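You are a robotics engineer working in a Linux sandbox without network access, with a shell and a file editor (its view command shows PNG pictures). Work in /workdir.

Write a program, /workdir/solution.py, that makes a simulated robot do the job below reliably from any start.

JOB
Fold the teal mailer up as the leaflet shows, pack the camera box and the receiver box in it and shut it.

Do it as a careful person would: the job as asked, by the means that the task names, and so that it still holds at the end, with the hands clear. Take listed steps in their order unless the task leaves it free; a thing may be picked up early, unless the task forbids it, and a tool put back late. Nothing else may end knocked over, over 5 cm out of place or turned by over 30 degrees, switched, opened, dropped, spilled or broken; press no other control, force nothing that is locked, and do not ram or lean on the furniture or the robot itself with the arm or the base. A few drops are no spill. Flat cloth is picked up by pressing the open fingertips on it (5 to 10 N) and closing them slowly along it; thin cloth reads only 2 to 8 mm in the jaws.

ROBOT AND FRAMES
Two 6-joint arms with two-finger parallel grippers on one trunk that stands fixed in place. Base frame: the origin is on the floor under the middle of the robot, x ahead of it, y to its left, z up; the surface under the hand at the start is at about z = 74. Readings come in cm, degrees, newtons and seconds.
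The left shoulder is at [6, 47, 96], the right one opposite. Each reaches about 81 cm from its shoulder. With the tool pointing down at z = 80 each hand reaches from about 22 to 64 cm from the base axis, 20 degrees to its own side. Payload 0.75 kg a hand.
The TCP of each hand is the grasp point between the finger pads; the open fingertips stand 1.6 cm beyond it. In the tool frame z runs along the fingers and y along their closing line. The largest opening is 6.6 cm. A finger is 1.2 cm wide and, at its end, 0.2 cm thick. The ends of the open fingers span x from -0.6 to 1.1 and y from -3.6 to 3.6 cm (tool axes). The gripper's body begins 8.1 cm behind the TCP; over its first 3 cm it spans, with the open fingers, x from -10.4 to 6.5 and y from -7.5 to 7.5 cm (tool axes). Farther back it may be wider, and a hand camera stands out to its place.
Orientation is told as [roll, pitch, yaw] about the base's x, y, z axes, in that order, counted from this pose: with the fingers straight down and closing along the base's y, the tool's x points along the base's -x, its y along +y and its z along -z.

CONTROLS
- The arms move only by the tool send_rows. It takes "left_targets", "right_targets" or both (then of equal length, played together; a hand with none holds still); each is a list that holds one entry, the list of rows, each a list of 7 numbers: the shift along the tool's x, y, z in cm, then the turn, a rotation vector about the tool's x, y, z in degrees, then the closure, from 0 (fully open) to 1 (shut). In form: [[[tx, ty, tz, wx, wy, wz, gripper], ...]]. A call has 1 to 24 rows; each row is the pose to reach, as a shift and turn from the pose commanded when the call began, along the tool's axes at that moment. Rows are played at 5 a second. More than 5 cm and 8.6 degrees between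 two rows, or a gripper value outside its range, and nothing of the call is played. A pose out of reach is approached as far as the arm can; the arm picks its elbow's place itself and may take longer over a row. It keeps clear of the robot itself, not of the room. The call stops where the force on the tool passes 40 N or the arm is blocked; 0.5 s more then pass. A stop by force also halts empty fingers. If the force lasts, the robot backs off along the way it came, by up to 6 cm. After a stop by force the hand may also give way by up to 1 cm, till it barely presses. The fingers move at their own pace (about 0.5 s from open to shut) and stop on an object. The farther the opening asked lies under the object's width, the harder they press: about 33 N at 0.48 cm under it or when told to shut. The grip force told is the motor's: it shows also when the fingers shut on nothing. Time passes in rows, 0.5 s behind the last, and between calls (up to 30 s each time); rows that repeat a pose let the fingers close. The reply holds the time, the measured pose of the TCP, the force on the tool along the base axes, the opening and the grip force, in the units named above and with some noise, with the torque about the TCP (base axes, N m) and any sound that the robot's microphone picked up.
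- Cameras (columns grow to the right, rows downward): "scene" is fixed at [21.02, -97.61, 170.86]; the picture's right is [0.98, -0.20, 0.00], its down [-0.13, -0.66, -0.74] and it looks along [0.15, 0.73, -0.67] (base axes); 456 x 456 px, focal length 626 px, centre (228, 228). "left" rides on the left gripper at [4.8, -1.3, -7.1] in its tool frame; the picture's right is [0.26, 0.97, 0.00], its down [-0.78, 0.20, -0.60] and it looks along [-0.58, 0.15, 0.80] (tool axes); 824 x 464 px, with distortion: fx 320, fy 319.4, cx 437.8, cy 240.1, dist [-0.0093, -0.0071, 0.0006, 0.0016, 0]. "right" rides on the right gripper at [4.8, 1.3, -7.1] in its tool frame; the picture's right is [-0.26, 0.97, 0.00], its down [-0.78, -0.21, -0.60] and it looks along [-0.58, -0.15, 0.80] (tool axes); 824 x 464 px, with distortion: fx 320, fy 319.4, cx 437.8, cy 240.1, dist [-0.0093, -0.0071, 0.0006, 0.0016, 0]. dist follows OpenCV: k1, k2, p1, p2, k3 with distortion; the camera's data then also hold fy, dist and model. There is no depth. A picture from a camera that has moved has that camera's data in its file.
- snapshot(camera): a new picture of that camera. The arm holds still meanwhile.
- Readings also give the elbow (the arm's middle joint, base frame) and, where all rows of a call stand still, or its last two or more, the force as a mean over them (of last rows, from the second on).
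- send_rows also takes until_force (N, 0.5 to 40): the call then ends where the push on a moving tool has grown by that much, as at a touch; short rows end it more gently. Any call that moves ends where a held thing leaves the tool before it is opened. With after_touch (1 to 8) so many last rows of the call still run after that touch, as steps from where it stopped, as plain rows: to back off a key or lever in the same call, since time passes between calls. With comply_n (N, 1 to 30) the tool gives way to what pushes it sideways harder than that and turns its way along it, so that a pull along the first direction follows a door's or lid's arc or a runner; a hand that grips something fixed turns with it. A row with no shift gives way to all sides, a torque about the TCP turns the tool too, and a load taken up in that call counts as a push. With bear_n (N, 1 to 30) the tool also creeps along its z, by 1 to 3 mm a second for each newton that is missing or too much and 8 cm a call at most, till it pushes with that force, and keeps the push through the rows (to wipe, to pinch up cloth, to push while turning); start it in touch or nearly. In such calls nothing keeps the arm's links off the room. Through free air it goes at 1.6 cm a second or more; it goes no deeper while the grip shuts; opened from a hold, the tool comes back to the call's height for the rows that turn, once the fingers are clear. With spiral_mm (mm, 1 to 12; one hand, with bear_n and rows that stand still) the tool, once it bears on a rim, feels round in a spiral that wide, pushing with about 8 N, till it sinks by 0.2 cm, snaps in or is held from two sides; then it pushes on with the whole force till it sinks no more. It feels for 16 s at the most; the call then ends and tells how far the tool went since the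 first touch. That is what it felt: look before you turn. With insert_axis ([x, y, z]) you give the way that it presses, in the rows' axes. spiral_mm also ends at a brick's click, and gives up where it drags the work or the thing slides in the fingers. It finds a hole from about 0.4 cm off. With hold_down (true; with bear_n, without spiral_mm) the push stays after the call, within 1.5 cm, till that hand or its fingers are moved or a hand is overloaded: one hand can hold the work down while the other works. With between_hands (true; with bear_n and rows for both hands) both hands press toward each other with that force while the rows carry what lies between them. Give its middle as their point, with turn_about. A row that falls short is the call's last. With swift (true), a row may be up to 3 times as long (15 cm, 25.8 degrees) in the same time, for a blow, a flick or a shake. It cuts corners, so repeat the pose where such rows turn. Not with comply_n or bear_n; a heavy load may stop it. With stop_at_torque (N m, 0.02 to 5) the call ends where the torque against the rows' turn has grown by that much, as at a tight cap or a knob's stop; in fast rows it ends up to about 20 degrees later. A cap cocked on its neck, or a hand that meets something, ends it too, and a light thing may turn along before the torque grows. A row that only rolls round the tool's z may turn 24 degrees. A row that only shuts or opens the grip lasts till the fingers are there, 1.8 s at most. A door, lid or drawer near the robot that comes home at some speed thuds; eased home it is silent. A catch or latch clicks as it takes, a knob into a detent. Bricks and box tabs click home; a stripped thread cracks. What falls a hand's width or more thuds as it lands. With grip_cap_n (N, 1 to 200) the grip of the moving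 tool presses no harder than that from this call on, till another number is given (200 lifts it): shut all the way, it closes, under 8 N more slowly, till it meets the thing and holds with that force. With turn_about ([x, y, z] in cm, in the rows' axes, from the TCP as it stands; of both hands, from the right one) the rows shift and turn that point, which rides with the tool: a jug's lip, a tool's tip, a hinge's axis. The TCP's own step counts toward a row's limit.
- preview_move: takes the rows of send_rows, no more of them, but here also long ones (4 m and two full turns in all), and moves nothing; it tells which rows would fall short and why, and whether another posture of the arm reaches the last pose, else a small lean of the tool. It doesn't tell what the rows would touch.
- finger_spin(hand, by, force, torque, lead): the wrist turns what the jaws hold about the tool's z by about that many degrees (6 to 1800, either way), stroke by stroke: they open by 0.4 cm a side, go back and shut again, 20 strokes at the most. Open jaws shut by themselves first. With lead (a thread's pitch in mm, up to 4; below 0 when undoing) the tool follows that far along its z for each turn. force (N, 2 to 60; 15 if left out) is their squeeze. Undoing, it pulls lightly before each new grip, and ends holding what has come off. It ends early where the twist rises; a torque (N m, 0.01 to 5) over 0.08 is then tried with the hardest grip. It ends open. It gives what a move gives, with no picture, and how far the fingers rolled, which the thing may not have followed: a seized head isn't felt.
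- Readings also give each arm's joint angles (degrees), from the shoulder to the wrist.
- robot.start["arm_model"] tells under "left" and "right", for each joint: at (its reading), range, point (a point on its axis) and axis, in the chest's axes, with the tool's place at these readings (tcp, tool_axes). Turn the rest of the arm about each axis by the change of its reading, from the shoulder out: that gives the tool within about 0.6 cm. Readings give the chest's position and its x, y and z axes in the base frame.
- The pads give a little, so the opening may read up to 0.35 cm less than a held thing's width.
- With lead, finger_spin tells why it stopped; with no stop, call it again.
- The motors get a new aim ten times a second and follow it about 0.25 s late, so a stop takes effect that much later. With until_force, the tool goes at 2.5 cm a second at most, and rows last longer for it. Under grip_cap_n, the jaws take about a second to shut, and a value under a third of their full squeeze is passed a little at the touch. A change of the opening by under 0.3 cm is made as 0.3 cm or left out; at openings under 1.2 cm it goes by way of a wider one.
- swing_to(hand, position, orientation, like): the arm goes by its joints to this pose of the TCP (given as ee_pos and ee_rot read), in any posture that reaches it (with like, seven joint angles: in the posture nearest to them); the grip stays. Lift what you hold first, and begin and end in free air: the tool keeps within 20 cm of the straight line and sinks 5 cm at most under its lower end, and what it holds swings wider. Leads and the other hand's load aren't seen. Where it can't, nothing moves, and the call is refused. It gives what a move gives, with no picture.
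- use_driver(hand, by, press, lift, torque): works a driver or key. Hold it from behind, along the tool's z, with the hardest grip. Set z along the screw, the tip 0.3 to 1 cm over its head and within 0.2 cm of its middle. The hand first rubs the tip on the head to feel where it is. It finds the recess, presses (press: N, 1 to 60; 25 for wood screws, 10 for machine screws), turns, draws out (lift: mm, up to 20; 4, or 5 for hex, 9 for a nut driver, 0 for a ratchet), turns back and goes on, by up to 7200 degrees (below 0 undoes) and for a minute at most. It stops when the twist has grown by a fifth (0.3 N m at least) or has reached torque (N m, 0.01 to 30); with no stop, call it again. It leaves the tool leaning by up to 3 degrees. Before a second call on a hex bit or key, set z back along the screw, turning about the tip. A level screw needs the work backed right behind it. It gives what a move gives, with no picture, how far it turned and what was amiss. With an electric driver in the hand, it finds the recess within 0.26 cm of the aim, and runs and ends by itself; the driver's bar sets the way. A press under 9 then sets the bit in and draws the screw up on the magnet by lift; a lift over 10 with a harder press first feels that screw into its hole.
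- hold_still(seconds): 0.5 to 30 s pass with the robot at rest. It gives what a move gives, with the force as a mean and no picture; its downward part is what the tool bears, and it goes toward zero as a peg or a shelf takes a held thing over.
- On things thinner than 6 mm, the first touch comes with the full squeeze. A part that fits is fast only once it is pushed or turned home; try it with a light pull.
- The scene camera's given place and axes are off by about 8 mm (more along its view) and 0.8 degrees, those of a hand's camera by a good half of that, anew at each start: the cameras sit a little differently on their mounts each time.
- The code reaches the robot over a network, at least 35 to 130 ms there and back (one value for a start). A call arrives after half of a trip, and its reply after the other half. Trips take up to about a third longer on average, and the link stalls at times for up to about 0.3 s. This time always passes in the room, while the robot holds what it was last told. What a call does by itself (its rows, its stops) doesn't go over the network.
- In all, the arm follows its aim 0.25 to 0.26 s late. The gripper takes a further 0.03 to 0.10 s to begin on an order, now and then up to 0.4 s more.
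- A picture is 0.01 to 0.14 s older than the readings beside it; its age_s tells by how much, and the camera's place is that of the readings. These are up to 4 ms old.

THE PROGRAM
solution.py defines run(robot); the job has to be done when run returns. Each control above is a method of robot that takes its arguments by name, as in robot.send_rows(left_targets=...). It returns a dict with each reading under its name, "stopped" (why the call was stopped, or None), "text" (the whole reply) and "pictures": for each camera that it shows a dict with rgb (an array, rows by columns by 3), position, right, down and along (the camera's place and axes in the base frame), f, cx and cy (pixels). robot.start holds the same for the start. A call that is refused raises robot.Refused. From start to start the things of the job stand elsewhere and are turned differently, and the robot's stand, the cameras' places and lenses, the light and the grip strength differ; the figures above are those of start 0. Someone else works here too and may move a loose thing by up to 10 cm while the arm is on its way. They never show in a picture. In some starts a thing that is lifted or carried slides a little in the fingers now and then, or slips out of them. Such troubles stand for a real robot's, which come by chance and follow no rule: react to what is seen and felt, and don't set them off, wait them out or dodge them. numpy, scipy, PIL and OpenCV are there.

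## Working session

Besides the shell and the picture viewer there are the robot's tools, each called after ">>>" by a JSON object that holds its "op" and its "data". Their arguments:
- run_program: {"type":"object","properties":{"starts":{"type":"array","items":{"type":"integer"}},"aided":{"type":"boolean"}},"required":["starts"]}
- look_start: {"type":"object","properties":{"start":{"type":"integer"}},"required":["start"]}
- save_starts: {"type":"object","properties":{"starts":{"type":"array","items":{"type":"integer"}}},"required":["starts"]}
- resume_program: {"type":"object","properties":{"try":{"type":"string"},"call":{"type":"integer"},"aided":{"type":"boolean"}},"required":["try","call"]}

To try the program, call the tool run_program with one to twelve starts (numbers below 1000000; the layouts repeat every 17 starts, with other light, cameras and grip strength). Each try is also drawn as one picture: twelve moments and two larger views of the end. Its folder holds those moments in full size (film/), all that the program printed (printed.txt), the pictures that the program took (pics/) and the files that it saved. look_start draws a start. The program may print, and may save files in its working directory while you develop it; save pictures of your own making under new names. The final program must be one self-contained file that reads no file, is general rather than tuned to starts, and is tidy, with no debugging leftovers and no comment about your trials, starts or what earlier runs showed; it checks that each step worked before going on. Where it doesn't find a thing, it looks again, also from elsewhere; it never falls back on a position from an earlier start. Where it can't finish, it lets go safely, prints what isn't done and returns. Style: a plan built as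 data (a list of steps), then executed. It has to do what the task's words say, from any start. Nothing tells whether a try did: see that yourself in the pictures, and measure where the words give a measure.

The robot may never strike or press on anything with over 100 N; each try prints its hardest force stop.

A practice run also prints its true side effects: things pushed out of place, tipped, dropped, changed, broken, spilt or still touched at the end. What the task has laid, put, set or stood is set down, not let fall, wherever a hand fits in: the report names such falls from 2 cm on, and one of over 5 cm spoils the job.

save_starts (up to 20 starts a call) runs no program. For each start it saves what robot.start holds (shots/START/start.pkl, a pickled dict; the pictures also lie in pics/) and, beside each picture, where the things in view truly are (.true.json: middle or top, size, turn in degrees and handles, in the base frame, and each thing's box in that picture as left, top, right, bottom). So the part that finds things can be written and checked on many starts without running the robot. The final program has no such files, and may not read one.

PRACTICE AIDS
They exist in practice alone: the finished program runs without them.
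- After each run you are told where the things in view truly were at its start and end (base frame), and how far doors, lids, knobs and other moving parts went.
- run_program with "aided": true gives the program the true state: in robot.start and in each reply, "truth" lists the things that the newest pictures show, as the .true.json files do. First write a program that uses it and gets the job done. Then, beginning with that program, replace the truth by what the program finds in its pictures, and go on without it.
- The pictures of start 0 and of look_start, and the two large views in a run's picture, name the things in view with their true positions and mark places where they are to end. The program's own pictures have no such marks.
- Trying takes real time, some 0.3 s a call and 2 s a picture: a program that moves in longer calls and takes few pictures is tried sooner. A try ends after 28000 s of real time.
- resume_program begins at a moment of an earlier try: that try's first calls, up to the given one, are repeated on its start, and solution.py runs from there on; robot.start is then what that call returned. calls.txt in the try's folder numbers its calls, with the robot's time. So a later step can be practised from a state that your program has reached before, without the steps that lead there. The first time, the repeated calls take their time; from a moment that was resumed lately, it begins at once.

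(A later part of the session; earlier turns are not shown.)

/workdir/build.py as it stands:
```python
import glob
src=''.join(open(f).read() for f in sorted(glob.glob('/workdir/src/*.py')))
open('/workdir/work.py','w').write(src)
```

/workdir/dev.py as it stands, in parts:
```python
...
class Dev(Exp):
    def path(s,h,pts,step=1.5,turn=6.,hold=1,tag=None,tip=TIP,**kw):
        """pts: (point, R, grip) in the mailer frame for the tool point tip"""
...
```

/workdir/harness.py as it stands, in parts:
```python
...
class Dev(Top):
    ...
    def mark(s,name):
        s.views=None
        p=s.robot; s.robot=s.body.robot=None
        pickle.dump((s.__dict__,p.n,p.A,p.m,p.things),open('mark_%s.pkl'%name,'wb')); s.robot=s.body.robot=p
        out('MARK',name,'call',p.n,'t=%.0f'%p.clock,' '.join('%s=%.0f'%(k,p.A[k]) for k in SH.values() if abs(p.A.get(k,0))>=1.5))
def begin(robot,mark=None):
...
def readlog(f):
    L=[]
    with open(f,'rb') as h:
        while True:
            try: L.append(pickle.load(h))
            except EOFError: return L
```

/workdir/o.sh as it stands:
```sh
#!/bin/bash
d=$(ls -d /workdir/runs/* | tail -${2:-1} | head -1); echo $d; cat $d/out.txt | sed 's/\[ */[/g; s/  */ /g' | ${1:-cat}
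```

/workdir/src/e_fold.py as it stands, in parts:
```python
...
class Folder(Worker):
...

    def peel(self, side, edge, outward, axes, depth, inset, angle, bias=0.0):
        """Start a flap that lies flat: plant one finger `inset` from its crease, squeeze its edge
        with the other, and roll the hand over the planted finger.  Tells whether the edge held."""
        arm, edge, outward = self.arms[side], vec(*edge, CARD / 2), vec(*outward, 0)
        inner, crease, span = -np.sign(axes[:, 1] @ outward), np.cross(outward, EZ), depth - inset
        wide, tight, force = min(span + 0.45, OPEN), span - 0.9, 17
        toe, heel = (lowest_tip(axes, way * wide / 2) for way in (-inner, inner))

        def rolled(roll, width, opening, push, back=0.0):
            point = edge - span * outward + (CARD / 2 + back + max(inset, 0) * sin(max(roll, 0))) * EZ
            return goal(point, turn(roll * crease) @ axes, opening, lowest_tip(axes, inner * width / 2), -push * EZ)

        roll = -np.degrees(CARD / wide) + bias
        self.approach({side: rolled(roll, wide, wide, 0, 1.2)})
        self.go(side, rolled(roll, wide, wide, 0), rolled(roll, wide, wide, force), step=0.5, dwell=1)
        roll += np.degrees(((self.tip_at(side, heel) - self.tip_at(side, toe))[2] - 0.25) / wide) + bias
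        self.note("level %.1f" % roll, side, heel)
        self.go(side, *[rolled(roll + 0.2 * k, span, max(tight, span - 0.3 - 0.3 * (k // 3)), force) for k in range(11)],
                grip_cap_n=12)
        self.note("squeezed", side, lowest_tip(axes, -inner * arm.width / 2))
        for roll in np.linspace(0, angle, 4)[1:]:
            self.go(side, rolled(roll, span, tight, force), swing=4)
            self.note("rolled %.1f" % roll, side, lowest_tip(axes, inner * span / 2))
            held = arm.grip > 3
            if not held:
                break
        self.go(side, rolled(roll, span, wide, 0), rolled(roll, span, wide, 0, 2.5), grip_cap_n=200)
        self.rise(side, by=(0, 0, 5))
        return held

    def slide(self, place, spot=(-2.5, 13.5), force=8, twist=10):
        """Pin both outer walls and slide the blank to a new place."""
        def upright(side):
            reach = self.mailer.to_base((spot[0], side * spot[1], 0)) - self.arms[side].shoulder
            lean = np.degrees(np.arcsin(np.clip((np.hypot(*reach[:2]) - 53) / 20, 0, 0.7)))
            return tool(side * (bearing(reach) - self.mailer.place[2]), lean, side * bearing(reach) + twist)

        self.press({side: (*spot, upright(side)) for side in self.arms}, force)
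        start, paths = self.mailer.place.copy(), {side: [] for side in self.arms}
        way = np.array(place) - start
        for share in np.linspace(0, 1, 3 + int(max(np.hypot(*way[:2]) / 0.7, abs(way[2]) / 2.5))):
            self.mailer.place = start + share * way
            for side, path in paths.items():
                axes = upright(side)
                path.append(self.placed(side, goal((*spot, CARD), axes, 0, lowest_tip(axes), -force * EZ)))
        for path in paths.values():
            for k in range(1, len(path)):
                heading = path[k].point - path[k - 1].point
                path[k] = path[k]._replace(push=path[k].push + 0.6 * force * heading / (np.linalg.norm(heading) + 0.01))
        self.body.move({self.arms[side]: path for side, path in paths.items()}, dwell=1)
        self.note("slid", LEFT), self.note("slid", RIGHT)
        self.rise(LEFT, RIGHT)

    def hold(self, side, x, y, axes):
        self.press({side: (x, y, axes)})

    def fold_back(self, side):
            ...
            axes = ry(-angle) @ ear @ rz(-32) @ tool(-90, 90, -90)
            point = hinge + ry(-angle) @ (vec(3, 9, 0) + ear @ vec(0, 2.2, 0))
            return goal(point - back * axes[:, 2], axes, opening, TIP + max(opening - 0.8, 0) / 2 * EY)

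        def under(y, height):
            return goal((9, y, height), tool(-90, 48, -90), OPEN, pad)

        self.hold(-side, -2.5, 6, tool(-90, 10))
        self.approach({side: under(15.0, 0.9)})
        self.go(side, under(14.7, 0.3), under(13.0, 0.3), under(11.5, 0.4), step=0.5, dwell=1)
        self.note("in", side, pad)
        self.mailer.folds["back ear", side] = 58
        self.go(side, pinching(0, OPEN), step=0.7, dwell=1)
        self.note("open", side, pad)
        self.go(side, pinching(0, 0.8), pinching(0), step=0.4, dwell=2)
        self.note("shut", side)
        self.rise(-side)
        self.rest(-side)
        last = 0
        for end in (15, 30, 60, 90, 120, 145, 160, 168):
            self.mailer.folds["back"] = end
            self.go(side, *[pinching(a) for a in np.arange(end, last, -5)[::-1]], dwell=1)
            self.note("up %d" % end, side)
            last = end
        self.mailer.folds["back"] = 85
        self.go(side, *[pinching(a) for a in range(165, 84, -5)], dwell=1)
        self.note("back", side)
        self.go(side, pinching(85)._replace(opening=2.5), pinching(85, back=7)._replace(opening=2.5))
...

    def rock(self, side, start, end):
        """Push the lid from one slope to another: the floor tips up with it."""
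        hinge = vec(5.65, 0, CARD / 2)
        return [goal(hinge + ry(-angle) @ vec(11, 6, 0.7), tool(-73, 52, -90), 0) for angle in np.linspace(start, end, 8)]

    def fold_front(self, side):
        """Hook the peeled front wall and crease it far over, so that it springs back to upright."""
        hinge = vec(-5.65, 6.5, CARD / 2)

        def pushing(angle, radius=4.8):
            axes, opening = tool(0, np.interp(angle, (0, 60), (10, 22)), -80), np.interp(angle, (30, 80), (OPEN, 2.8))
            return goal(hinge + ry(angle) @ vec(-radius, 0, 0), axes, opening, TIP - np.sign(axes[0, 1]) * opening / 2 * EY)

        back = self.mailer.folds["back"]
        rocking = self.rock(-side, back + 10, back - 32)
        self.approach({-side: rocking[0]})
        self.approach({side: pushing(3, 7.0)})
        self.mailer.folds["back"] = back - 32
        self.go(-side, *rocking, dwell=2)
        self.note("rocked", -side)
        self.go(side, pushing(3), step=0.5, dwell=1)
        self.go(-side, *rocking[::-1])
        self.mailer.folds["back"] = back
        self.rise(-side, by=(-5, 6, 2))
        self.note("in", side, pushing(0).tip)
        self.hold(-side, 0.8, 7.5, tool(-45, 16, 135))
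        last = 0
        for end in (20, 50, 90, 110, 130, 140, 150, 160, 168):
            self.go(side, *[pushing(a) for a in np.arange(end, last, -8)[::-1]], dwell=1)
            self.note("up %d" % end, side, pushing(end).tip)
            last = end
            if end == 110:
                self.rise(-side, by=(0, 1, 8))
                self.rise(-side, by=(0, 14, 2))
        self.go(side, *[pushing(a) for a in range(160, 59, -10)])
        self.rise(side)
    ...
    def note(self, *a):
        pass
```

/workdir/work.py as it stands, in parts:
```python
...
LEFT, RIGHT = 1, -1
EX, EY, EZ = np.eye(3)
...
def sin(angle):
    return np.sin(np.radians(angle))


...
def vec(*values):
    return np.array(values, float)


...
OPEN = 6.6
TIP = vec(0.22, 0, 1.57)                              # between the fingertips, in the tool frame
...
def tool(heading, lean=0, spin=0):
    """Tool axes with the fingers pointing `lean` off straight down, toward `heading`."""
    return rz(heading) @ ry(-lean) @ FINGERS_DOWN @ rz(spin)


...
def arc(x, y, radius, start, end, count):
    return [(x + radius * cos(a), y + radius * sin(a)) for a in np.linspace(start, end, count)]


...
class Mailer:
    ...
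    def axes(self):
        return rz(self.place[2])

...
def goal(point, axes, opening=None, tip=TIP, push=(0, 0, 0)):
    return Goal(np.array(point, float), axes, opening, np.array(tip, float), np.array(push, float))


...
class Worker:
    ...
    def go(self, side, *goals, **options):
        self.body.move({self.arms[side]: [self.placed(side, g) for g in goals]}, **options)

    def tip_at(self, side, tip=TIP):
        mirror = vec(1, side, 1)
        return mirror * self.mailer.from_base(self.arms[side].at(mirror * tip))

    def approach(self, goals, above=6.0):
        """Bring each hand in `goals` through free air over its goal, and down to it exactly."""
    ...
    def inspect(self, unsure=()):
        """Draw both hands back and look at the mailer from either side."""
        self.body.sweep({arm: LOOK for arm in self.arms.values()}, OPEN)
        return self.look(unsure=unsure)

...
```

>>> {"op": "resume_program", "data": {"try": "031_start6", "call": 54, "aided": true}}

```text
start 6: the program ran to its end; ended at 241 s after 102 calls; force stops 0; side effects: none; picture: runs/044_start6/film.png
truly, at the start (base frame, cm): teal mailer middle [33.6, 1.6, 74.1], turned -104.0 degrees; camera box middle [30.4, 32.8, 75.0], turned 107.0 degrees; teal mailer inside top [34.0, 1.5, 74.3], turned -104.0 degrees; receiver box middle [32.2, -37.0, 74.9], turned 0.0 degrees; teal mailer right wall top middle [29.7, -13.9, 74.1], turned to 0.0 degrees (shut 90.0, open 0.0); teal mailer right outer wall middle [30.5, -10.5, 74.1], turned to -0.0 degrees (shut 90.0, open 0.0); teal mailer right inner wall middle [28.8, -17.2, 74.1], turned to 0.0 degrees (shut 90.0, open 0.0); teal mailer right back ear middle [39.2, -11.7, 74.1], turned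 to 0.0 degrees (shut 90.0, open 0.0); teal mailer right front ear middle [22.4, -7.4, 74.1], turned to -0.0 degrees (shut 90.0, open 0.0); teal mailer left outer wall middle [36.7, 13.7, 74.1], turned to -0.0 degrees (shut 90.0, open 0.0); teal mailer left front ear middle [28.0, 14.9, 74.1], turned to -0.0 degrees (shut 90.0, open 0.0); teal mailer left wall top middle [37.5, 17.1, 74.1], turned to 0.0 degrees (shut 90.0, open 0.0); teal mailer right lid wing middle [48.0, -12.9, 74.1], turned to 0.0 degrees (shut 90.0, open 0.0); teal mailer back wall middle [42.1, -0.6, 74.1], turned to -0.0 degrees (shut 90.0, open 0.0); teal mailer left inner wall middle [38.4, 20.4, 74.1], turned to 0.0 degrees (shut 90.0, open 0.0); teal mailer front wall middle [25.1, 3.8, 74.1], turned to 0.0 degrees (shut 90.0, open 0.0)
truly, at the end (base frame, cm): teal mailer middle [31.7, -0.5, 74.1], turned -97.0 degrees; camera box middle [30.4, 32.8, 75.0], turned 107.0 degrees; teal mailer inside top [32.1, -0.5, 74.3], turned -97.0 degrees; receiver box middle [32.2, -37.0, 74.9], turned 0.0 degrees; teal mailer left back ear middle [41.7, 9.9, 74.2], turned to 0.3 degrees (shut 90.0, open 0.0); teal mailer right outer wall middle [30.2, -12.9, 74.2], turned to 0.1 degrees (shut 90.0, open 0.0); teal mailer back wall middle [40.5, -1.5, 74.2], turned to 0.0 degrees (shut 90.0, open 0.0); teal mailer front wall middle [23.0, 0.6, 74.2], turned to 0.2 degrees (shut 90.0, open 0.0); teal mailer left wall top middle [33.6, 15.4, 74.2], turned to 0.4 degrees (shut 90.0, open 0.0); teal mailer left outer wall middle [33.2, 12.0, 74.2], turned to 0.2 degrees (shut 90.0, open 0.0); teal mailer right back ear middle [38.9, -12.9, 74.2], turned to 0.2 degrees (shut 90.0, open 0.0); teal mailer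 left inner wall middle [34.0, 18.8, 74.2], turned to 0.5 degrees (shut 90.0, open 0.0); teal mailer right front ear middle [21.7, -10.8, 74.2], turned to 0.0 degrees (shut 90.0, open 0.0); teal mailer right wall top middle [29.8, -16.3, 74.2], turned to 0.4 degrees (shut 90.0, open 0.0); teal mailer left lid wing middle [50.3, 7.9, 74.2], turned to 0.2 degrees (shut 90.0, open 0.0); teal mailer right inner wall middle [29.4, -19.7, 74.2], turned to -0.0 degrees (shut 90.0, open 0.0)
truly, parts that move: teal mailer right wall top turns from 90 (shut) to 0 (open) degrees: 0 at the start, 0 to 0.5 on the way, 0.4 at the end; teal mailer right outer wall turns from 90 (shut) to 0 (open) degrees: -0 at the start, -0 to 0.1 on the way, 0.1 at the end; teal mailer right inner wall turns from 90 (shut) to 0 (open) degrees: 0 at the start, 0 to 0 on the way, -0 at the end; teal mailer right back ear turns from 90 (shut) to 0 (open) degrees: 0 at the start, 0 to 0.2 on the way, 0.2 at the end; teal mailer right front ear turns from 90 (shut) to 0 (open) degrees: -0 at the start, -0 to 0.1 on the way, 0 at the end; teal mailer left outer wall turns from 90 (shut) to 0 (open) degrees: -0 at the start, -0 to 8.2 on the way, 0.2 at the end; teal mailer left front ear turns from 90 (shut) to 0 (open) degrees: -0 at the start, -0 to 0.1 on the way, 0.1 at the end; teal mailer left wall top turns from 90 (shut) to 0 (open) degrees: 0 at the start, 0 to 4.5 on the way, 0.4 at the end
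```

```bash
cd /workdir; ./o.sh
```

```text
/workdir/runs/044_start6
58 look [30.8 -0.2 -3.2] d [-0.5 -0.1 -0.2] n 338 0.2s
71 Li lean 20 press 4 drag 0 | [0.42 0.17] [0.06 0.31 0.18] [-10. 16. 21.] [0.1 -0.2 0.9] ANGLE 1 [31.3, -0.1] -93.0
79 Li lean 35 press 4 drag 0 | [0.25 0.26] [0.24 -0.65 0.23] [-4. 5. 4.] [0.3 -1. 1.5] ANGLE 3 [31.3, -0.1] -93.0
86 Li lean 48 press 4 drag 0 | [0.33 0.23] [0.18 0.11 0.27] [-5. 15. 17.] [0.1 -0.9 1.3] ANGLE 2 [31.3, -0.1] -93.0
91 Li lean 48 press 2 drag 0 | [0.35 0.26] [0.34 -0.27 0.28] [-5. 18. 26.] [0.1 -0.9 1.2] ANGLE 2 [31.3, -0.1] -93.0
99 Li lean 35 press 7 drag 0 | [0.42 0.2 ] [0.25 0.37 0.23] [-9. 16. 23.] [0.2 -0.9 1.3] ANGLE 2 [31.3, -0.1] -93.0
107 Li lean 35 press 4 drag 1.3 | [0.58 0.21] [0.07 0.6 0.2 ] [-5. 6. 14.] [0.1 -0.8 1.1] ANGLE 4 [31.6, 1.1] -93.0
117 LBe lean 20 press 4 drag 0 | [0.61 0.17] [0.23 0.4 0.18] [-9. 14. 16.] [0.2 -0.2 0.7] ANGLE 5 [31.3, 0.0] -93.0
124 LBe lean 35 press 4 drag 0 | [0.46 0.22] [0.18 -0.02 0.22] [-4. 7. 9.] [0.3 -0.4 1. ] ANGLE 8 [31.4, 0.0] -94.0
130 LBe lean 48 press 4 drag 0 | [0.44 0.21] [0.36 0.18 0.26] [-7. 12. 16.] [0.3 -0.4 0.8] ANGLE 4 [31.5, -0.1] -95.0
138 LBe lean 48 press 2 drag 0 | [0.62 0.23] [0.45 -0.04 0.27] [-2. 5. 5.] [0.4 -0.2 0.8] ANGLE 4 [31.6, -0.2] -95.0
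146 LBe lean 35 press 7 drag 0 | [0.51 0.2 ] [0.22 0.42 0.2 ] [-8. 14. 18.] [-0.2 -0.8 1.2] ANGLE 1 [31.7, -0.2] -96.0
152 LBe lean 35 press 4 drag 1.3 | [0.49 0.2 ] [0.15 0.53 0.18] [-5. 5. 13.] [0.5 0.4 0.8] ANGLE 6 [32.0, 0.4] -97.0
```

```bash
cd /workdir; python3 - <<'E'
from harness import *
L={r['n']:r for r in readlog('runs/044_start6/log.pkl')}
for n in (71,79,86,91,99,107,117,124,130,138,146,152):
    A=L[n]['A']; print(n,{k:A[k] for k in ('Lo','Lt','Li','LBe','B')},'edge z %.2f'%(6.3*sin(A['Lo'])+.67*sin(A['Lo']+A['Lt'])+6.13*sin(A['Lo']+A['Lt']+A['Li'])), 'ear z %.2f'%(5.15*sin(A['LBe'])+2.65*sin(A['B'])))
E
```

```text
71 {'Lo': 2.1, 'Lt': 1.5, 'Li': 1.3, 'LBe': 0.0, 'B': 0.0} edge z 0.80 ear z 0.00
79 {'Lo': 6.9, 'Lt': 3.2, 'Li': 2.8, 'LBe': 0.0, 'B': 0.0} edge z 2.24 ear z 0.00
86 {'Lo': 5.4, 'Lt': 2.5, 'Li': 2.2, 'LBe': 0.0, 'B': 0.0} edge z 1.76 ear z 0.00
91 {'Lo': 5.2, 'Lt': 2.4, 'Li': 2.0, 'LBe': 0.0, 'B': 0.0} edge z 1.68 ear z 0.00
99 {'Lo': 6.3, 'Lt': 2.9, 'Li': 2.4, 'LBe': 0.0, 'B': 0.0} edge z 2.03 ear z 0.00
107 {'Lo': 8.2, 'Lt': 4.5, 'Li': 3.9, 'LBe': 0.0, 'B': 0.0} edge z 2.80 ear z 0.00
117 {'Lo': 0.0, 'Lt': 0.6, 'Li': 0.7, 'LBe': 5.1, 'B': 0.0} edge z 0.15 ear z 0.46
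124 {'Lo': 0.0, 'Lt': 0.6, 'Li': 0.7, 'LBe': 8.3, 'B': 0.0} edge z 0.15 ear z 0.74
130 {'Lo': 0.0, 'Lt': 0.6, 'Li': 0.7, 'LBe': 3.9, 'B': 0.0} edge z 0.15 ear z 0.35
138 {'Lo': 0.0, 'Lt': 0.6, 'Li': 0.7, 'LBe': 4.0, 'B': 0.0} edge z 0.15 ear z 0.36
146 {'Lo': -0.0, 'Lt': 0.6, 'Li': 0.7, 'LBe': 0.6, 'B': 0.0} edge z 0.15 ear z 0.05
152 {'Lo': 0.0, 'Lt': 0.5, 'Li': 0.6, 'LBe': 6.4, 'B': 0.0} edge z 0.12 ear z 0.57
```

```bash
cd /workdir
python3 - <<'E'
s=open('src/e_fold.py').read()
a=s.index('    def peel('); b=s.index('    def slide(')
s=s[:a]+'''    def hook(self, side, edge, outward, axes):
        """Get a fingertip under a flap that lies flat, while the other hand holds the blank: set
        it on the table, push it against the flap's edge, and rise, so that the edge comes along."""
        outward = vec(*outward, 0)
        pad = TIP + np.sign(axes[:, 1] @ outward) * OPEN / 2 * EY
        level = 0.2 * abs(axes[2, 1])

        def at(gap, height, press=0.0, shove=0.0):
            return goal(vec(*edge, level + height) + gap * outward, axes, OPEN, pad, -press * EZ - shove * outward)

        self.approach({side: at(0.6, 1)})
        self.go(side, at(0.4, 0), at(0.4, 0, 5), step=0.4, dwell=1)
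        level = np.clip(self.tip_at(side, pad)[2], level - 0.3, level + 0.3)
        self.note("down", side, pad)
        self.go(side, at(0.4, 0, 3), at(-0.5, 0, 3, 3), at(-0.5, 0, 2, 3), at(-0.5, 0, 1, 3), at(-0.5, 0, 0, 3), step=0.25, dwell=1)
        self.note("at", side, pad)
        self.go(side, at(-0.6, 0.5, 0, 3), at(-0.9, 1.3), step=0.12, dwell=1)
        self.note("hooked", side, pad)
        return pad

'''+s[b:]
a=s.index('    def rock('); b=s.index('    def fold_front(')
s=s[:a]+s[b:]
a=s.index('        back = self.mailer.folds["back"]\n        rocking'); b=s.index('        last = 0\n        for end in (20, 50, 90, 110')
s=s[:a]+'''        self.hold(-side, 0.8, 7.5, tool(-45, 16, 135))
        self.hook(side, (-11.9, 6.5), (-1, 0), tool(0, 22, -80))
'''+s[b:]
s=s.replace("tool(0, np.interp(angle, (0, 60), (10, 22)), -80)","tool(0, 22, -80)").replace('''        last = 0
        for end in (20, 50, 90, 110''','''        last = 15
        for end in (25, 50, 90, 110''')
s=s.replace('''        self.approach({side: under(15.0, 0.9)})
        self.go(side, under(14.7, 0.3), under(13.0, 0.3), under(11.5, 0.4), step=0.5, dwell=1)
''','''        self.hook(side, (8.6, 14.15), (0, 1), tool(-90, 35, -90))
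        self.go(side, under(12.3, 1.6), step=0.5, dwell=1)
''')
open('src/e_fold.py','w').write(s)
E
python3 build.py
cat > solution.py <<'E'
import sys; sys.path.insert(0,'/workdir')
from harness import *
@guarded
def run(robot):
    j=begin(robot,'043_start6:far')
    j.fold_front(LEFT)
    j.inspect({'front':range(0,110,5)}); j.mark('F')
E
python3 sim.py
```

```text
['fold_front:825', 'run:6'] {'l lim5': 1.2, 'l plate': 0.5} [ 71  35  99 -34  41 174]
['fold_front:825', 'run:6'] {'l lim5': 0.4, 'l plate': 0.6} [ 71  36  99 -35  40 175]
['fold_front:825', 'run:6'] {'l lim5': 0.4, 'l plate': 0.7} [ 69  37  98 -35  40 173]
['fold_front:825', 'run:6'] {'l lim5': 1.9} [ 69  35  98 -34  42 171]
['fold_front:828', 'run:6'] {'l lim5': 5.1} [ 68  35  97 -33  43 169]
['fold_front:828', 'run:6'] {'hands': 3.7} [ 63  35  92 -30  45 161]
['fold_front:832', 'run:6'] {'hands': 2.9} [  49   29   93    0   40 -129]
calls 22 rows 171
```

>>> {"op": "resume_program", "data": {"try": "043_start6", "call": 109, "aided": true}}

```text
start 6: the program ran to its end; ended at 198 s after 6 calls; force stops 0; side effects: parcel is still touched; picture: runs/045_start6/film.png
truly, at the start (base frame, cm): teal mailer middle [33.6, 1.6, 74.1], turned -104.0 degrees; camera box middle [30.4, 32.8, 75.0], turned 107.0 degrees; teal mailer inside top [34.0, 1.5, 74.3], turned -104.0 degrees; receiver box middle [32.2, -37.0, 74.9], turned 0.0 degrees; teal mailer right wall top middle [29.7, -13.9, 74.1], turned to 0.0 degrees (shut 90.0, open 0.0); teal mailer right outer wall middle [30.5, -10.5, 74.1], turned to -0.0 degrees (shut 90.0, open 0.0); teal mailer right inner wall middle [28.8, -17.2, 74.1], turned to 0.0 degrees (shut 90.0, open 0.0); teal mailer right back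 ear middle [39.2, -11.7, 74.1], turned to 0.0 degrees (shut 90.0, open 0.0); teal mailer right front ear middle [22.4, -7.4, 74.1], turned to -0.0 degrees (shut 90.0, open 0.0); teal mailer left outer wall middle [36.7, 13.7, 74.1], turned to -0.0 degrees (shut 90.0, open 0.0); teal mailer left front ear middle [28.0, 14.9, 74.1], turned to -0.0 degrees (shut 90.0, open 0.0); teal mailer left wall top middle [37.5, 17.1, 74.1], turned to 0.0 degrees (shut 90.0, open 0.0); teal mailer right lid wing middle [48.0, -12.9, 74.1], turned to 0.0 degrees (shut 90.0, open 0.0); teal mailer back wall middle [42.1, -0.6, 74.1], turned to -0.0 degrees (shut 90.0, open 0.0); teal mailer left inner wall middle [38.4, 20.4, 74.1], turned to 0.0 degrees (shut 90.0, open 0.0); teal mailer front wall middle [25.1, 3.8, 74.1], turned to 0.0 degrees (shut 90.0, open 0.0)
truly, at the end (base frame, cm): teal mailer middle [39.0, 0.1, 74.1], turned -90.0 degrees; camera box middle [30.4, 32.8, 75.0], turned 107.0 degrees; teal mailer inside top [39.4, 0.1, 74.3], turned -90.0 degrees; receiver box middle [32.2, -37.0, 74.9], turned 0.0 degrees; teal mailer right outer wall middle [39.1, -12.4, 74.2], turned to 0.1 degrees (shut 90.0, open 0.0); teal mailer left front ear middle [30.3, 11.5, 74.2], turned to 1.1 degrees (shut 90.0, open 0.0); teal mailer right back ear middle [45.8, -11.4, 77.0], turned to -3.5 degrees (shut 90.0, open 0.0); teal mailer front wall middle [30.3, 0.0, 74.2], turned to 0.3 degrees (shut 90.0, open 0.0); teal mailer right wall top middle [39.1, -15.9, 74.2], turned to 0.5 degrees (shut 90.0, open 0.0); teal mailer back wall middle [45.6, 0.1, 77.2], turned to 72.4 degrees (shut 90.0, open 0.0); teal mailer right front ear middle [30.4, -11.5, 74.2], turned to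 0.0 degrees (shut 90.0, open 0.0); teal mailer right inner wall middle [39.2, -19.3, 74.2], turned to 0.0 degrees (shut 90.0, open 0.0); teal mailer left outer wall middle [38.9, 12.6, 74.2], turned to 0.0 degrees (shut 90.0, open 0.0); teal mailer right lid wing middle [48.3, -10.4, 85.4], turned to 0.3 degrees (shut 90.0, open 0.0); teal mailer left wall top middle [38.9, 16.1, 74.2], turned to 0.9 degrees (shut 90.0, open 0.0); teal mailer lid middle [48.2, 0.1, 85.4], turned to 0.5 degrees (shut 90.0, open 0.0)
truly, parts that move: teal mailer right wall top turns from 90 (shut) to 0 (open) degrees: 0 at the start, 0 to 0.5 on the way, 0.5 at the end; teal mailer right outer wall turns from 90 (shut) to 0 (open) degrees: -0 at the start, -0.1 to 0.2 on the way, 0.1 at the end; teal mailer right inner wall turns from 90 (shut) to 0 (open) degrees: 0 at the start, 0 to 0 on the way, 0 at the end; teal mailer right back ear turns from 90 (shut) to 0 (open) degrees: 0 at the start, -3.5 to 0 on the way, -3.5 at the end; teal mailer right front ear turns from 90 (shut) to 0 (open) degrees: -0 at the start, -0 to -0 on the way, 0 at the end; teal mailer left outer wall turns from 90 (shut) to 0 (open) degrees: -0 at the start, -0.1 to 0.4 on the way, 0 at the end; teal mailer left front ear turns from 90 (shut) to 0 (open) degrees: -0 at the start, -0 to 1.3 on the way, 1.1 at the end; teal mailer left wall top turns from 90 (shut) to 0 (open) degrees: 0 at the start, 0 to 1.1 on the way, 0.9 at the end
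```

```bash
cd /workdir; ./o.sh
```

```text
/workdir/runs/045_start6
 NOTE 115 left hand out of reach, approached as far as the arm can : row 3 (row 3: the arm would meet the robot's body; short by 0.6 cm and 0.0 degrees)
EXC Trouble('a move was cut short: left hand out of reach, approached as far as the arm can') [('run', 6), ('fold_front', 825), ('hook', 743), ('approach', 667), ('move', 260), ('play', 236)]
```

```bash
cd /workdir; ls; cat solution.py
```

```text
__pycache__
build.py
cl.py
dev.py
fake.py
harness.py
lib.py
mont.py
o.sh
old
opt.py
pics
runs
shots
sim.py
solution.py
src
st3.py
start0
t1.py
t2.py
t3.py
t4.py
t5.py
t6.py
vis.py
work.py
import sys; sys.path.insert(0,'/workdir')
from harness import *
@guarded
def run(robot):
    j=begin(robot,'043_start6:far')
    j.fold_front(LEFT)
    j.inspect({'front':range(0,110,5)}); j.mark('F')
```

```bash
cd /workdir; cat src/a_base.py
```

```text
"""Fold the teal mailer, pack the camera box and the receiver box in it and shut it.

Lengths are in cm, angles in degrees, forces in newtons.  The mailer frame has its origin on the
table under the middle of the mailer's floor, X toward the lid, Y to the left and Z up.
"""
from collections import namedtuple

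import cv2
import numpy as np
from scipy import ndimage
from scipy.spatial.transform import Rotation

TABLE = 74.0
LEFT, RIGHT = 1, -1
EX, EY, EZ = np.eye(3)


class Trouble(Exception):
    """A move or a look did not go as planned."""


# ---------------------------------------------------------------------------------- geometry

def turn(vector):
    return Rotation.from_rotvec(vector, degrees=True).as_matrix()


def turn_vector(matrix):
    return Rotation.from_matrix(matrix).as_rotvec(degrees=True)


def axis_turn(axis, angle):
    c, s = np.cos(np.radians(angle)), np.sin(np.radians(angle))
    i, j = (axis + 1) % 3, (axis + 2) % 3
    matrix = np.eye(3)
    matrix[i, i], matrix[i, j], matrix[j, i], matrix[j, j] = c, -s, s, c
    return matrix


def rx(angle):
    return axis_turn(0, angle)


def ry(angle):
    return axis_turn(1, angle)


def rz(angle):
    return axis_turn(2, angle)


def cos(angle):
    return np.cos(np.radians(angle))


def sin(angle):
    return np.sin(np.radians(angle))


def bearing(vector):
    return np.degrees(np.arctan2(vector[1], vector[0]))


def wrap(angle, period=360):
    return (angle + period / 2) % period - period / 2


def vec(*values):
    return np.array(values, float)


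def robust_fit(residuals, x, mean, spread, scale, rounds=4):
    """Gauss-Newton with Cauchy weights and a Gaussian prior; returns the fit and its spread."""
    x, prior = np.array(x, float), np.diag(1 / np.asarray(spread, float) ** 2)
    for _ in range(rounds):
        r = residuals(x)
        jacobian = np.array([(residuals(x + d) - r) / 0.01 for d in 0.01 * np.eye(len(x))]).T
        weighted = jacobian / (scale ** 2 + r ** 2)[:, None]
        normal = weighted.T @ jacobian + prior
        x -= np.linalg.solve(normal, weighted.T @ r + prior @ (x - mean))
    return x, np.sqrt(np.diag(np.linalg.inv(normal)))


# -------------------------------------------------------------------------------------- arms

FINGERS_DOWN = np.diag([-1.0, 1.0, -1.0])
FLANGE = np.array([[0.0, 0.0, 1.0], [0.0, 1.0, 0.0], [-1.0, 0.0, 0.0]])
UPPER_ARM, ELBOW_OFFSET, FOREARM, HAND = 30.594, 11.31, 30.0, 20.0
JOINT_RANGE = np.array([[-175, 175], [-104, 70], [2, 178], [-175, 175], [-105, 126], [-175, 175]])
JOINT_STIFFNESS = vec(66, 210, 210, 40, 150, 10)      # N m per radian
OPEN = 6.6
TIP = vec(0.22, 0, 1.57)                              # between the fingertips, in the tool frame

# A goal for a hand: the tool's point `tip` goes to `point`, with these axes and this opening,
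# while the hand pushes with the force `push`.
Goal = namedtuple("Goal", "point axes opening tip push", defaults=(None, TIP, np.zeros(3)))


def tool(heading, lean=0, spin=0):
    """Tool axes with the fingers pointing `lean` off straight down, toward `heading`."""
    return rz(heading) @ ry(-lean) @ FINGERS_DOWN @ rz(spin)


class Arm:
    """Kinematics of one arm, with its calibration and a model of its soft, sticky joints."""

    def __init__(self, side, start):
        self.side, self.name = side, "left" if side == LEFT else "right"
        self.shoulder = np.array(start["chest position"], float) + vec(6, 47 * side, 0)
        axes = Rotation.from_euler("xyz", start[self.name + "_ee_rot"], degrees=True).as_matrix() @ FINGERS_DOWN
        camera = start["pictures"][self.name]
        self.mount = (axes.T @ np.subtract(camera["position"], start[self.name + "_ee_pos"]),
                      axes.T @ np.array([camera["right"], camera["down"], camera["along"]], float).T)
        self.offsets, self.shift, self.tool_shift = np.zeros(6), np.zeros(3), np.zeros(3)
        self.camera_error = np.zeros(6)
        self.trim, self.slack = np.zeros(6), np.zeros(6)
        self.opening, self.push = OPEN, np.zeros(3)
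        self.joints = self.rounding = self.width = self.grip = self.aim = self.command = None

    def chain(self, q):
        """Points on the six joint axes, their directions, and the pose of the tool."""
        waist = rz(-self.side * q[0])
        elbow = self.shoulder + waist @ ry(q[1] + ELBOW_OFFSET) @ EZ * UPPER_ARM
        forearm = waist @ ry(q[1] + q[2] - 90)
        wrist = elbow + forearm[:, 0] * FOREARM
        rolled = forearm @ rx(-self.side * q[3])
        axes = rolled @ ry(q[4]) @ rx(-self.side * q[5]) @ FLANGE
        points = np.array([self.shoulder, self.shoulder, elbow, wrist, wrist, wrist])
        directions = np.array([-self.side * EZ, waist[:, 1], waist[:, 1], -self.side * forearm[:, 0],
                               rolled[:, 1], -self.side * axes[:, 2]])
        return points, directions, (wrist + HAND * axes[:, 2], axes)

    def read_pose(self, q):
        """The tool's pose as the robot reckons it from its joints."""
        return self.chain(q)[2]

    def true_pose(self, q):
        point, axes = self.read_pose(q + self.offsets)
        return point + self.shift + axes @ self.tool_shift, axes

    def true_mount(self):
        return self.mount[0] + self.camera_error[:3], turn(self.camera_error[3:]) @ self.mount[1]

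    def camera_pose(self, q):
        (point, axes), (offset, facing) = self.true_pose(q), self.true_mount()
        return point + axes @ offset, axes @ facing

    def solve(self, point, axes):
        """The joint readings that truly put the tool at this pose."""
        return self.invert(point - self.shift - axes @ self.tool_shift, axes) - self.offsets

    def invert(self, point, axes):
        """The inverse of read_pose, for the posture with the elbow up and the wrist bent down."""
        reach = point - HAND * axes[:, 2] - self.shoulder
        length = np.linalg.norm(reach)
        if length > UPPER_ARM + FOREARM - 0.6:
            raise Trouble("a pose is out of the %s arm's reach" % self.name)
        lift = np.arccos((UPPER_ARM ** 2 + length ** 2 - FOREARM ** 2) / (2 * UPPER_ARM * length))
        bend = np.arccos((UPPER_ARM ** 2 + FOREARM ** 2 - length ** 2) / (2 * UPPER_ARM * FOREARM))
        q1 = np.degrees(np.arccos(reach[2] / length) - lift) - ELBOW_OFFSET
        q2 = 180 - np.degrees(bend) + ELBOW_OFFSET
        wrist = (rz(bearing(reach)) @ ry(q1 + q2 - 90)).T @ axes @ FLANGE.T
        u, v, w = Rotation.from_matrix(wrist).as_euler("XYX", degrees=True)
        return vec(-self.side * bearing(reach), q1, q2, -self.side * u, v, -self.side * w)

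    def command_for(self, q, push):
        """The pose to command so that the joints come to q against sag, friction and the push."""
        points, directions, (point, axes) = self.chain(q)
        lever = np.cross(point - 10 * axes[:, 2] - points, -EZ)
        weight = (lever * directions).sum(1)
        sag = vec(0, 0.025, 0.004, 0, 0, 0) * weight
        friction = vec(0.13, 0.08, 0.33, 0.17, 0.18, 0.05) + vec(0, 0.014, 0, 0, 0, 0) * abs(weight)
        torque = (np.cross(point + TIP[2] * axes[:, 2] - points, push) * directions).sum(1) / 100
        self.slack = np.clip(self.slack + (q - self.aim) / 0.15, -1, 1)
        self.aim, self.push = q, push
        lead = np.degrees(torque / JOINT_STIFFNESS) + friction * self.slack - sag + self.trim
        return self.read_pose(q + lead)

    def at(self, tip=TIP):
        """Where a point of the tool truly is."""
        point, axes = self.true_pose(self.joints)
        return point + self.rounding + axes @ tip

    def aimed(self, tip=TIP):
        """The goal that the hand was last sent to."""
        point, axes = self.true_pose(self.aim)
        return Goal(point + axes @ tip, axes, self.opening, tip, self.push)


class Body:
    """Both arms: turns goals in the base frame into rows and plays them."""

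    def __init__(self, robot):
        self.robot = robot
        self.arms = {side: Arm(side, robot.start) for side in (LEFT, RIGHT)}
        self.take(robot.start)
        self.restart()

    def take(self, reply):
        self.reply = reply
        for arm in self.arms.values():
            arm.joints = np.delete(np.array(reply[arm.name + "_joint angles"], float), 2)
            arm.rounding = reply[arm.name + "_ee_pos"] - arm.read_pose(arm.joints)[0]
            arm.width, arm.grip = reply[arm.name + "_gripper_width"], reply[arm.name + "_finger_force"]

    def restart(self):
        """Go on from where the arms are, as the robot does after a stop."""
        for arm in self.arms.values():
            arm.aim, arm.push, arm.trim = arm.joints, np.zeros(3), np.zeros(6)
            arm.command = arm.read_pose(arm.joints)

    def anchor(self, arm):
        """Give the hand an absolute command, so that the commanded pose is known exactly."""
        arm.command = point, axes = arm.command_for(arm.aim, np.zeros(3))
        angles = Rotation.from_matrix(axes @ FINGERS_DOWN).as_euler("xyz", degrees=True)
        self.take(self.robot.swing_to(hand=arm.name, position=point.tolist(), orientation=angles.tolist(),
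                                      like=np.insert(arm.aim, 2, 0).tolist()))

    def play(self, paths, **options):
        """Play equally long lists of (joints, opening, push), one for each moving arm."""
        for first in range(0, len(next(iter(paths.values()))), 24):
            targets = {}
            for arm, path in paths.items():
                origin, axes = arm.command
                rows = []
                for q, arm.opening, push in path[first:first + 24]:
                    arm.command = arm.command_for(q, push)
                    rows.append([*(axes.T @ (arm.command[0] - origin)).tolist(),
                                 *turn_vector(axes.T @ arm.command[1]).tolist(),
                                 float(np.clip(1 - arm.opening / OPEN, 0, 1))])
                targets[arm.name + "_targets"] = [rows]
            self.take(self.robot.send_rows(**targets, **options))
            short = [key for key, value in self.reply.items() if "out of reach" in key and value]
            if self.reply["stopped"] or short:
                self.restart()
                raise Trouble("a move was cut short: %s" % (self.reply["stopped"] or short[0]))

    @staticmethod
    def trace(arm, goals, step, swing):
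        """Rows that lead the tool through the goals in straight lines."""
        q, opening, push, path = arm.aim, arm.opening, arm.push, []
        for goal in goals:
            point, axes = arm.true_pose(q)
            point = point + axes @ goal.tip
            twist = turn_vector(axes.T @ goal.axes)
            width = opening if goal.opening is None else goal.opening
            count = 1 + int(max(np.linalg.norm(goal.point - point) / step, np.linalg.norm(twist) / swing,
                                np.linalg.norm(goal.push - push) / 4) - 1e-3)
            for k in np.arange(1, count + 1) / count:
                turned = axes @ turn(k * twist)
                q = arm.solve(point + k * (goal.point - point) - turned @ goal.tip, turned)
                path.append((q, opening + k * (width - opening), push + k * (goal.push - push)))
            opening, push = width, goal.push
        return path

    def move(self, plans, step=2.0, swing=5.0, dwell=0, **options):
        """Lead each arm in `plans` through its list of goals."""
        paths = {arm: self.trace(arm, goals, step, swing) for arm, goals in plans.items()}
        count = max(map(len, paths.values())) + dwell
        self.play({arm: path + path[-1:] * (count - len(path)) for arm, path in paths.items()}, **options)

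    def sweep(self, targets, opening=None):
        """Take each arm to its target joints along a straight line in joint space."""
        def rows_needed(arm, q):
            poses = [arm.read_pose(arm.aim + k * (q - arm.aim)) for k in np.linspace(0, 1, 9)]
            return max(max(np.linalg.norm(b[0] - a[0]) / 3.2, np.linalg.norm(turn_vector(a[1].T @ b[1])) / 6.5)
                       for a, b in zip(poses, poses[1:])) * 8

        for arm in targets:
            arm.trim = np.zeros(6)
        count = 1 + int(max(rows_needed(arm, q) for arm, q in targets.items()))
        self.play({arm: [(arm.aim + k / count * (q - arm.aim), arm.opening if opening is None else opening,
                          np.zeros(3)) for k in range(1, count + 1)] for arm, q in targets.items()})

    def settle(self, *arms, within=0.12):
        """Trim away what is left between aim and reading; for hands in free air only."""
        for _ in range(3):
            off = [arm for arm in arms if np.linalg.norm(arm.at() - arm.aimed().point) > within]
            if not off:
                break
            for arm in off:
                lack = arm.aim - arm.joints
                way = np.where(np.abs(lack) > 0.08, np.sign(lack), arm.slack)
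                arm.trim, arm.slack = np.clip(arm.trim + 0.9 * lack * (way == arm.slack), -1, 1), way
            self.play({arm: [(arm.aim, arm.opening, arm.push)] for arm in off})
```

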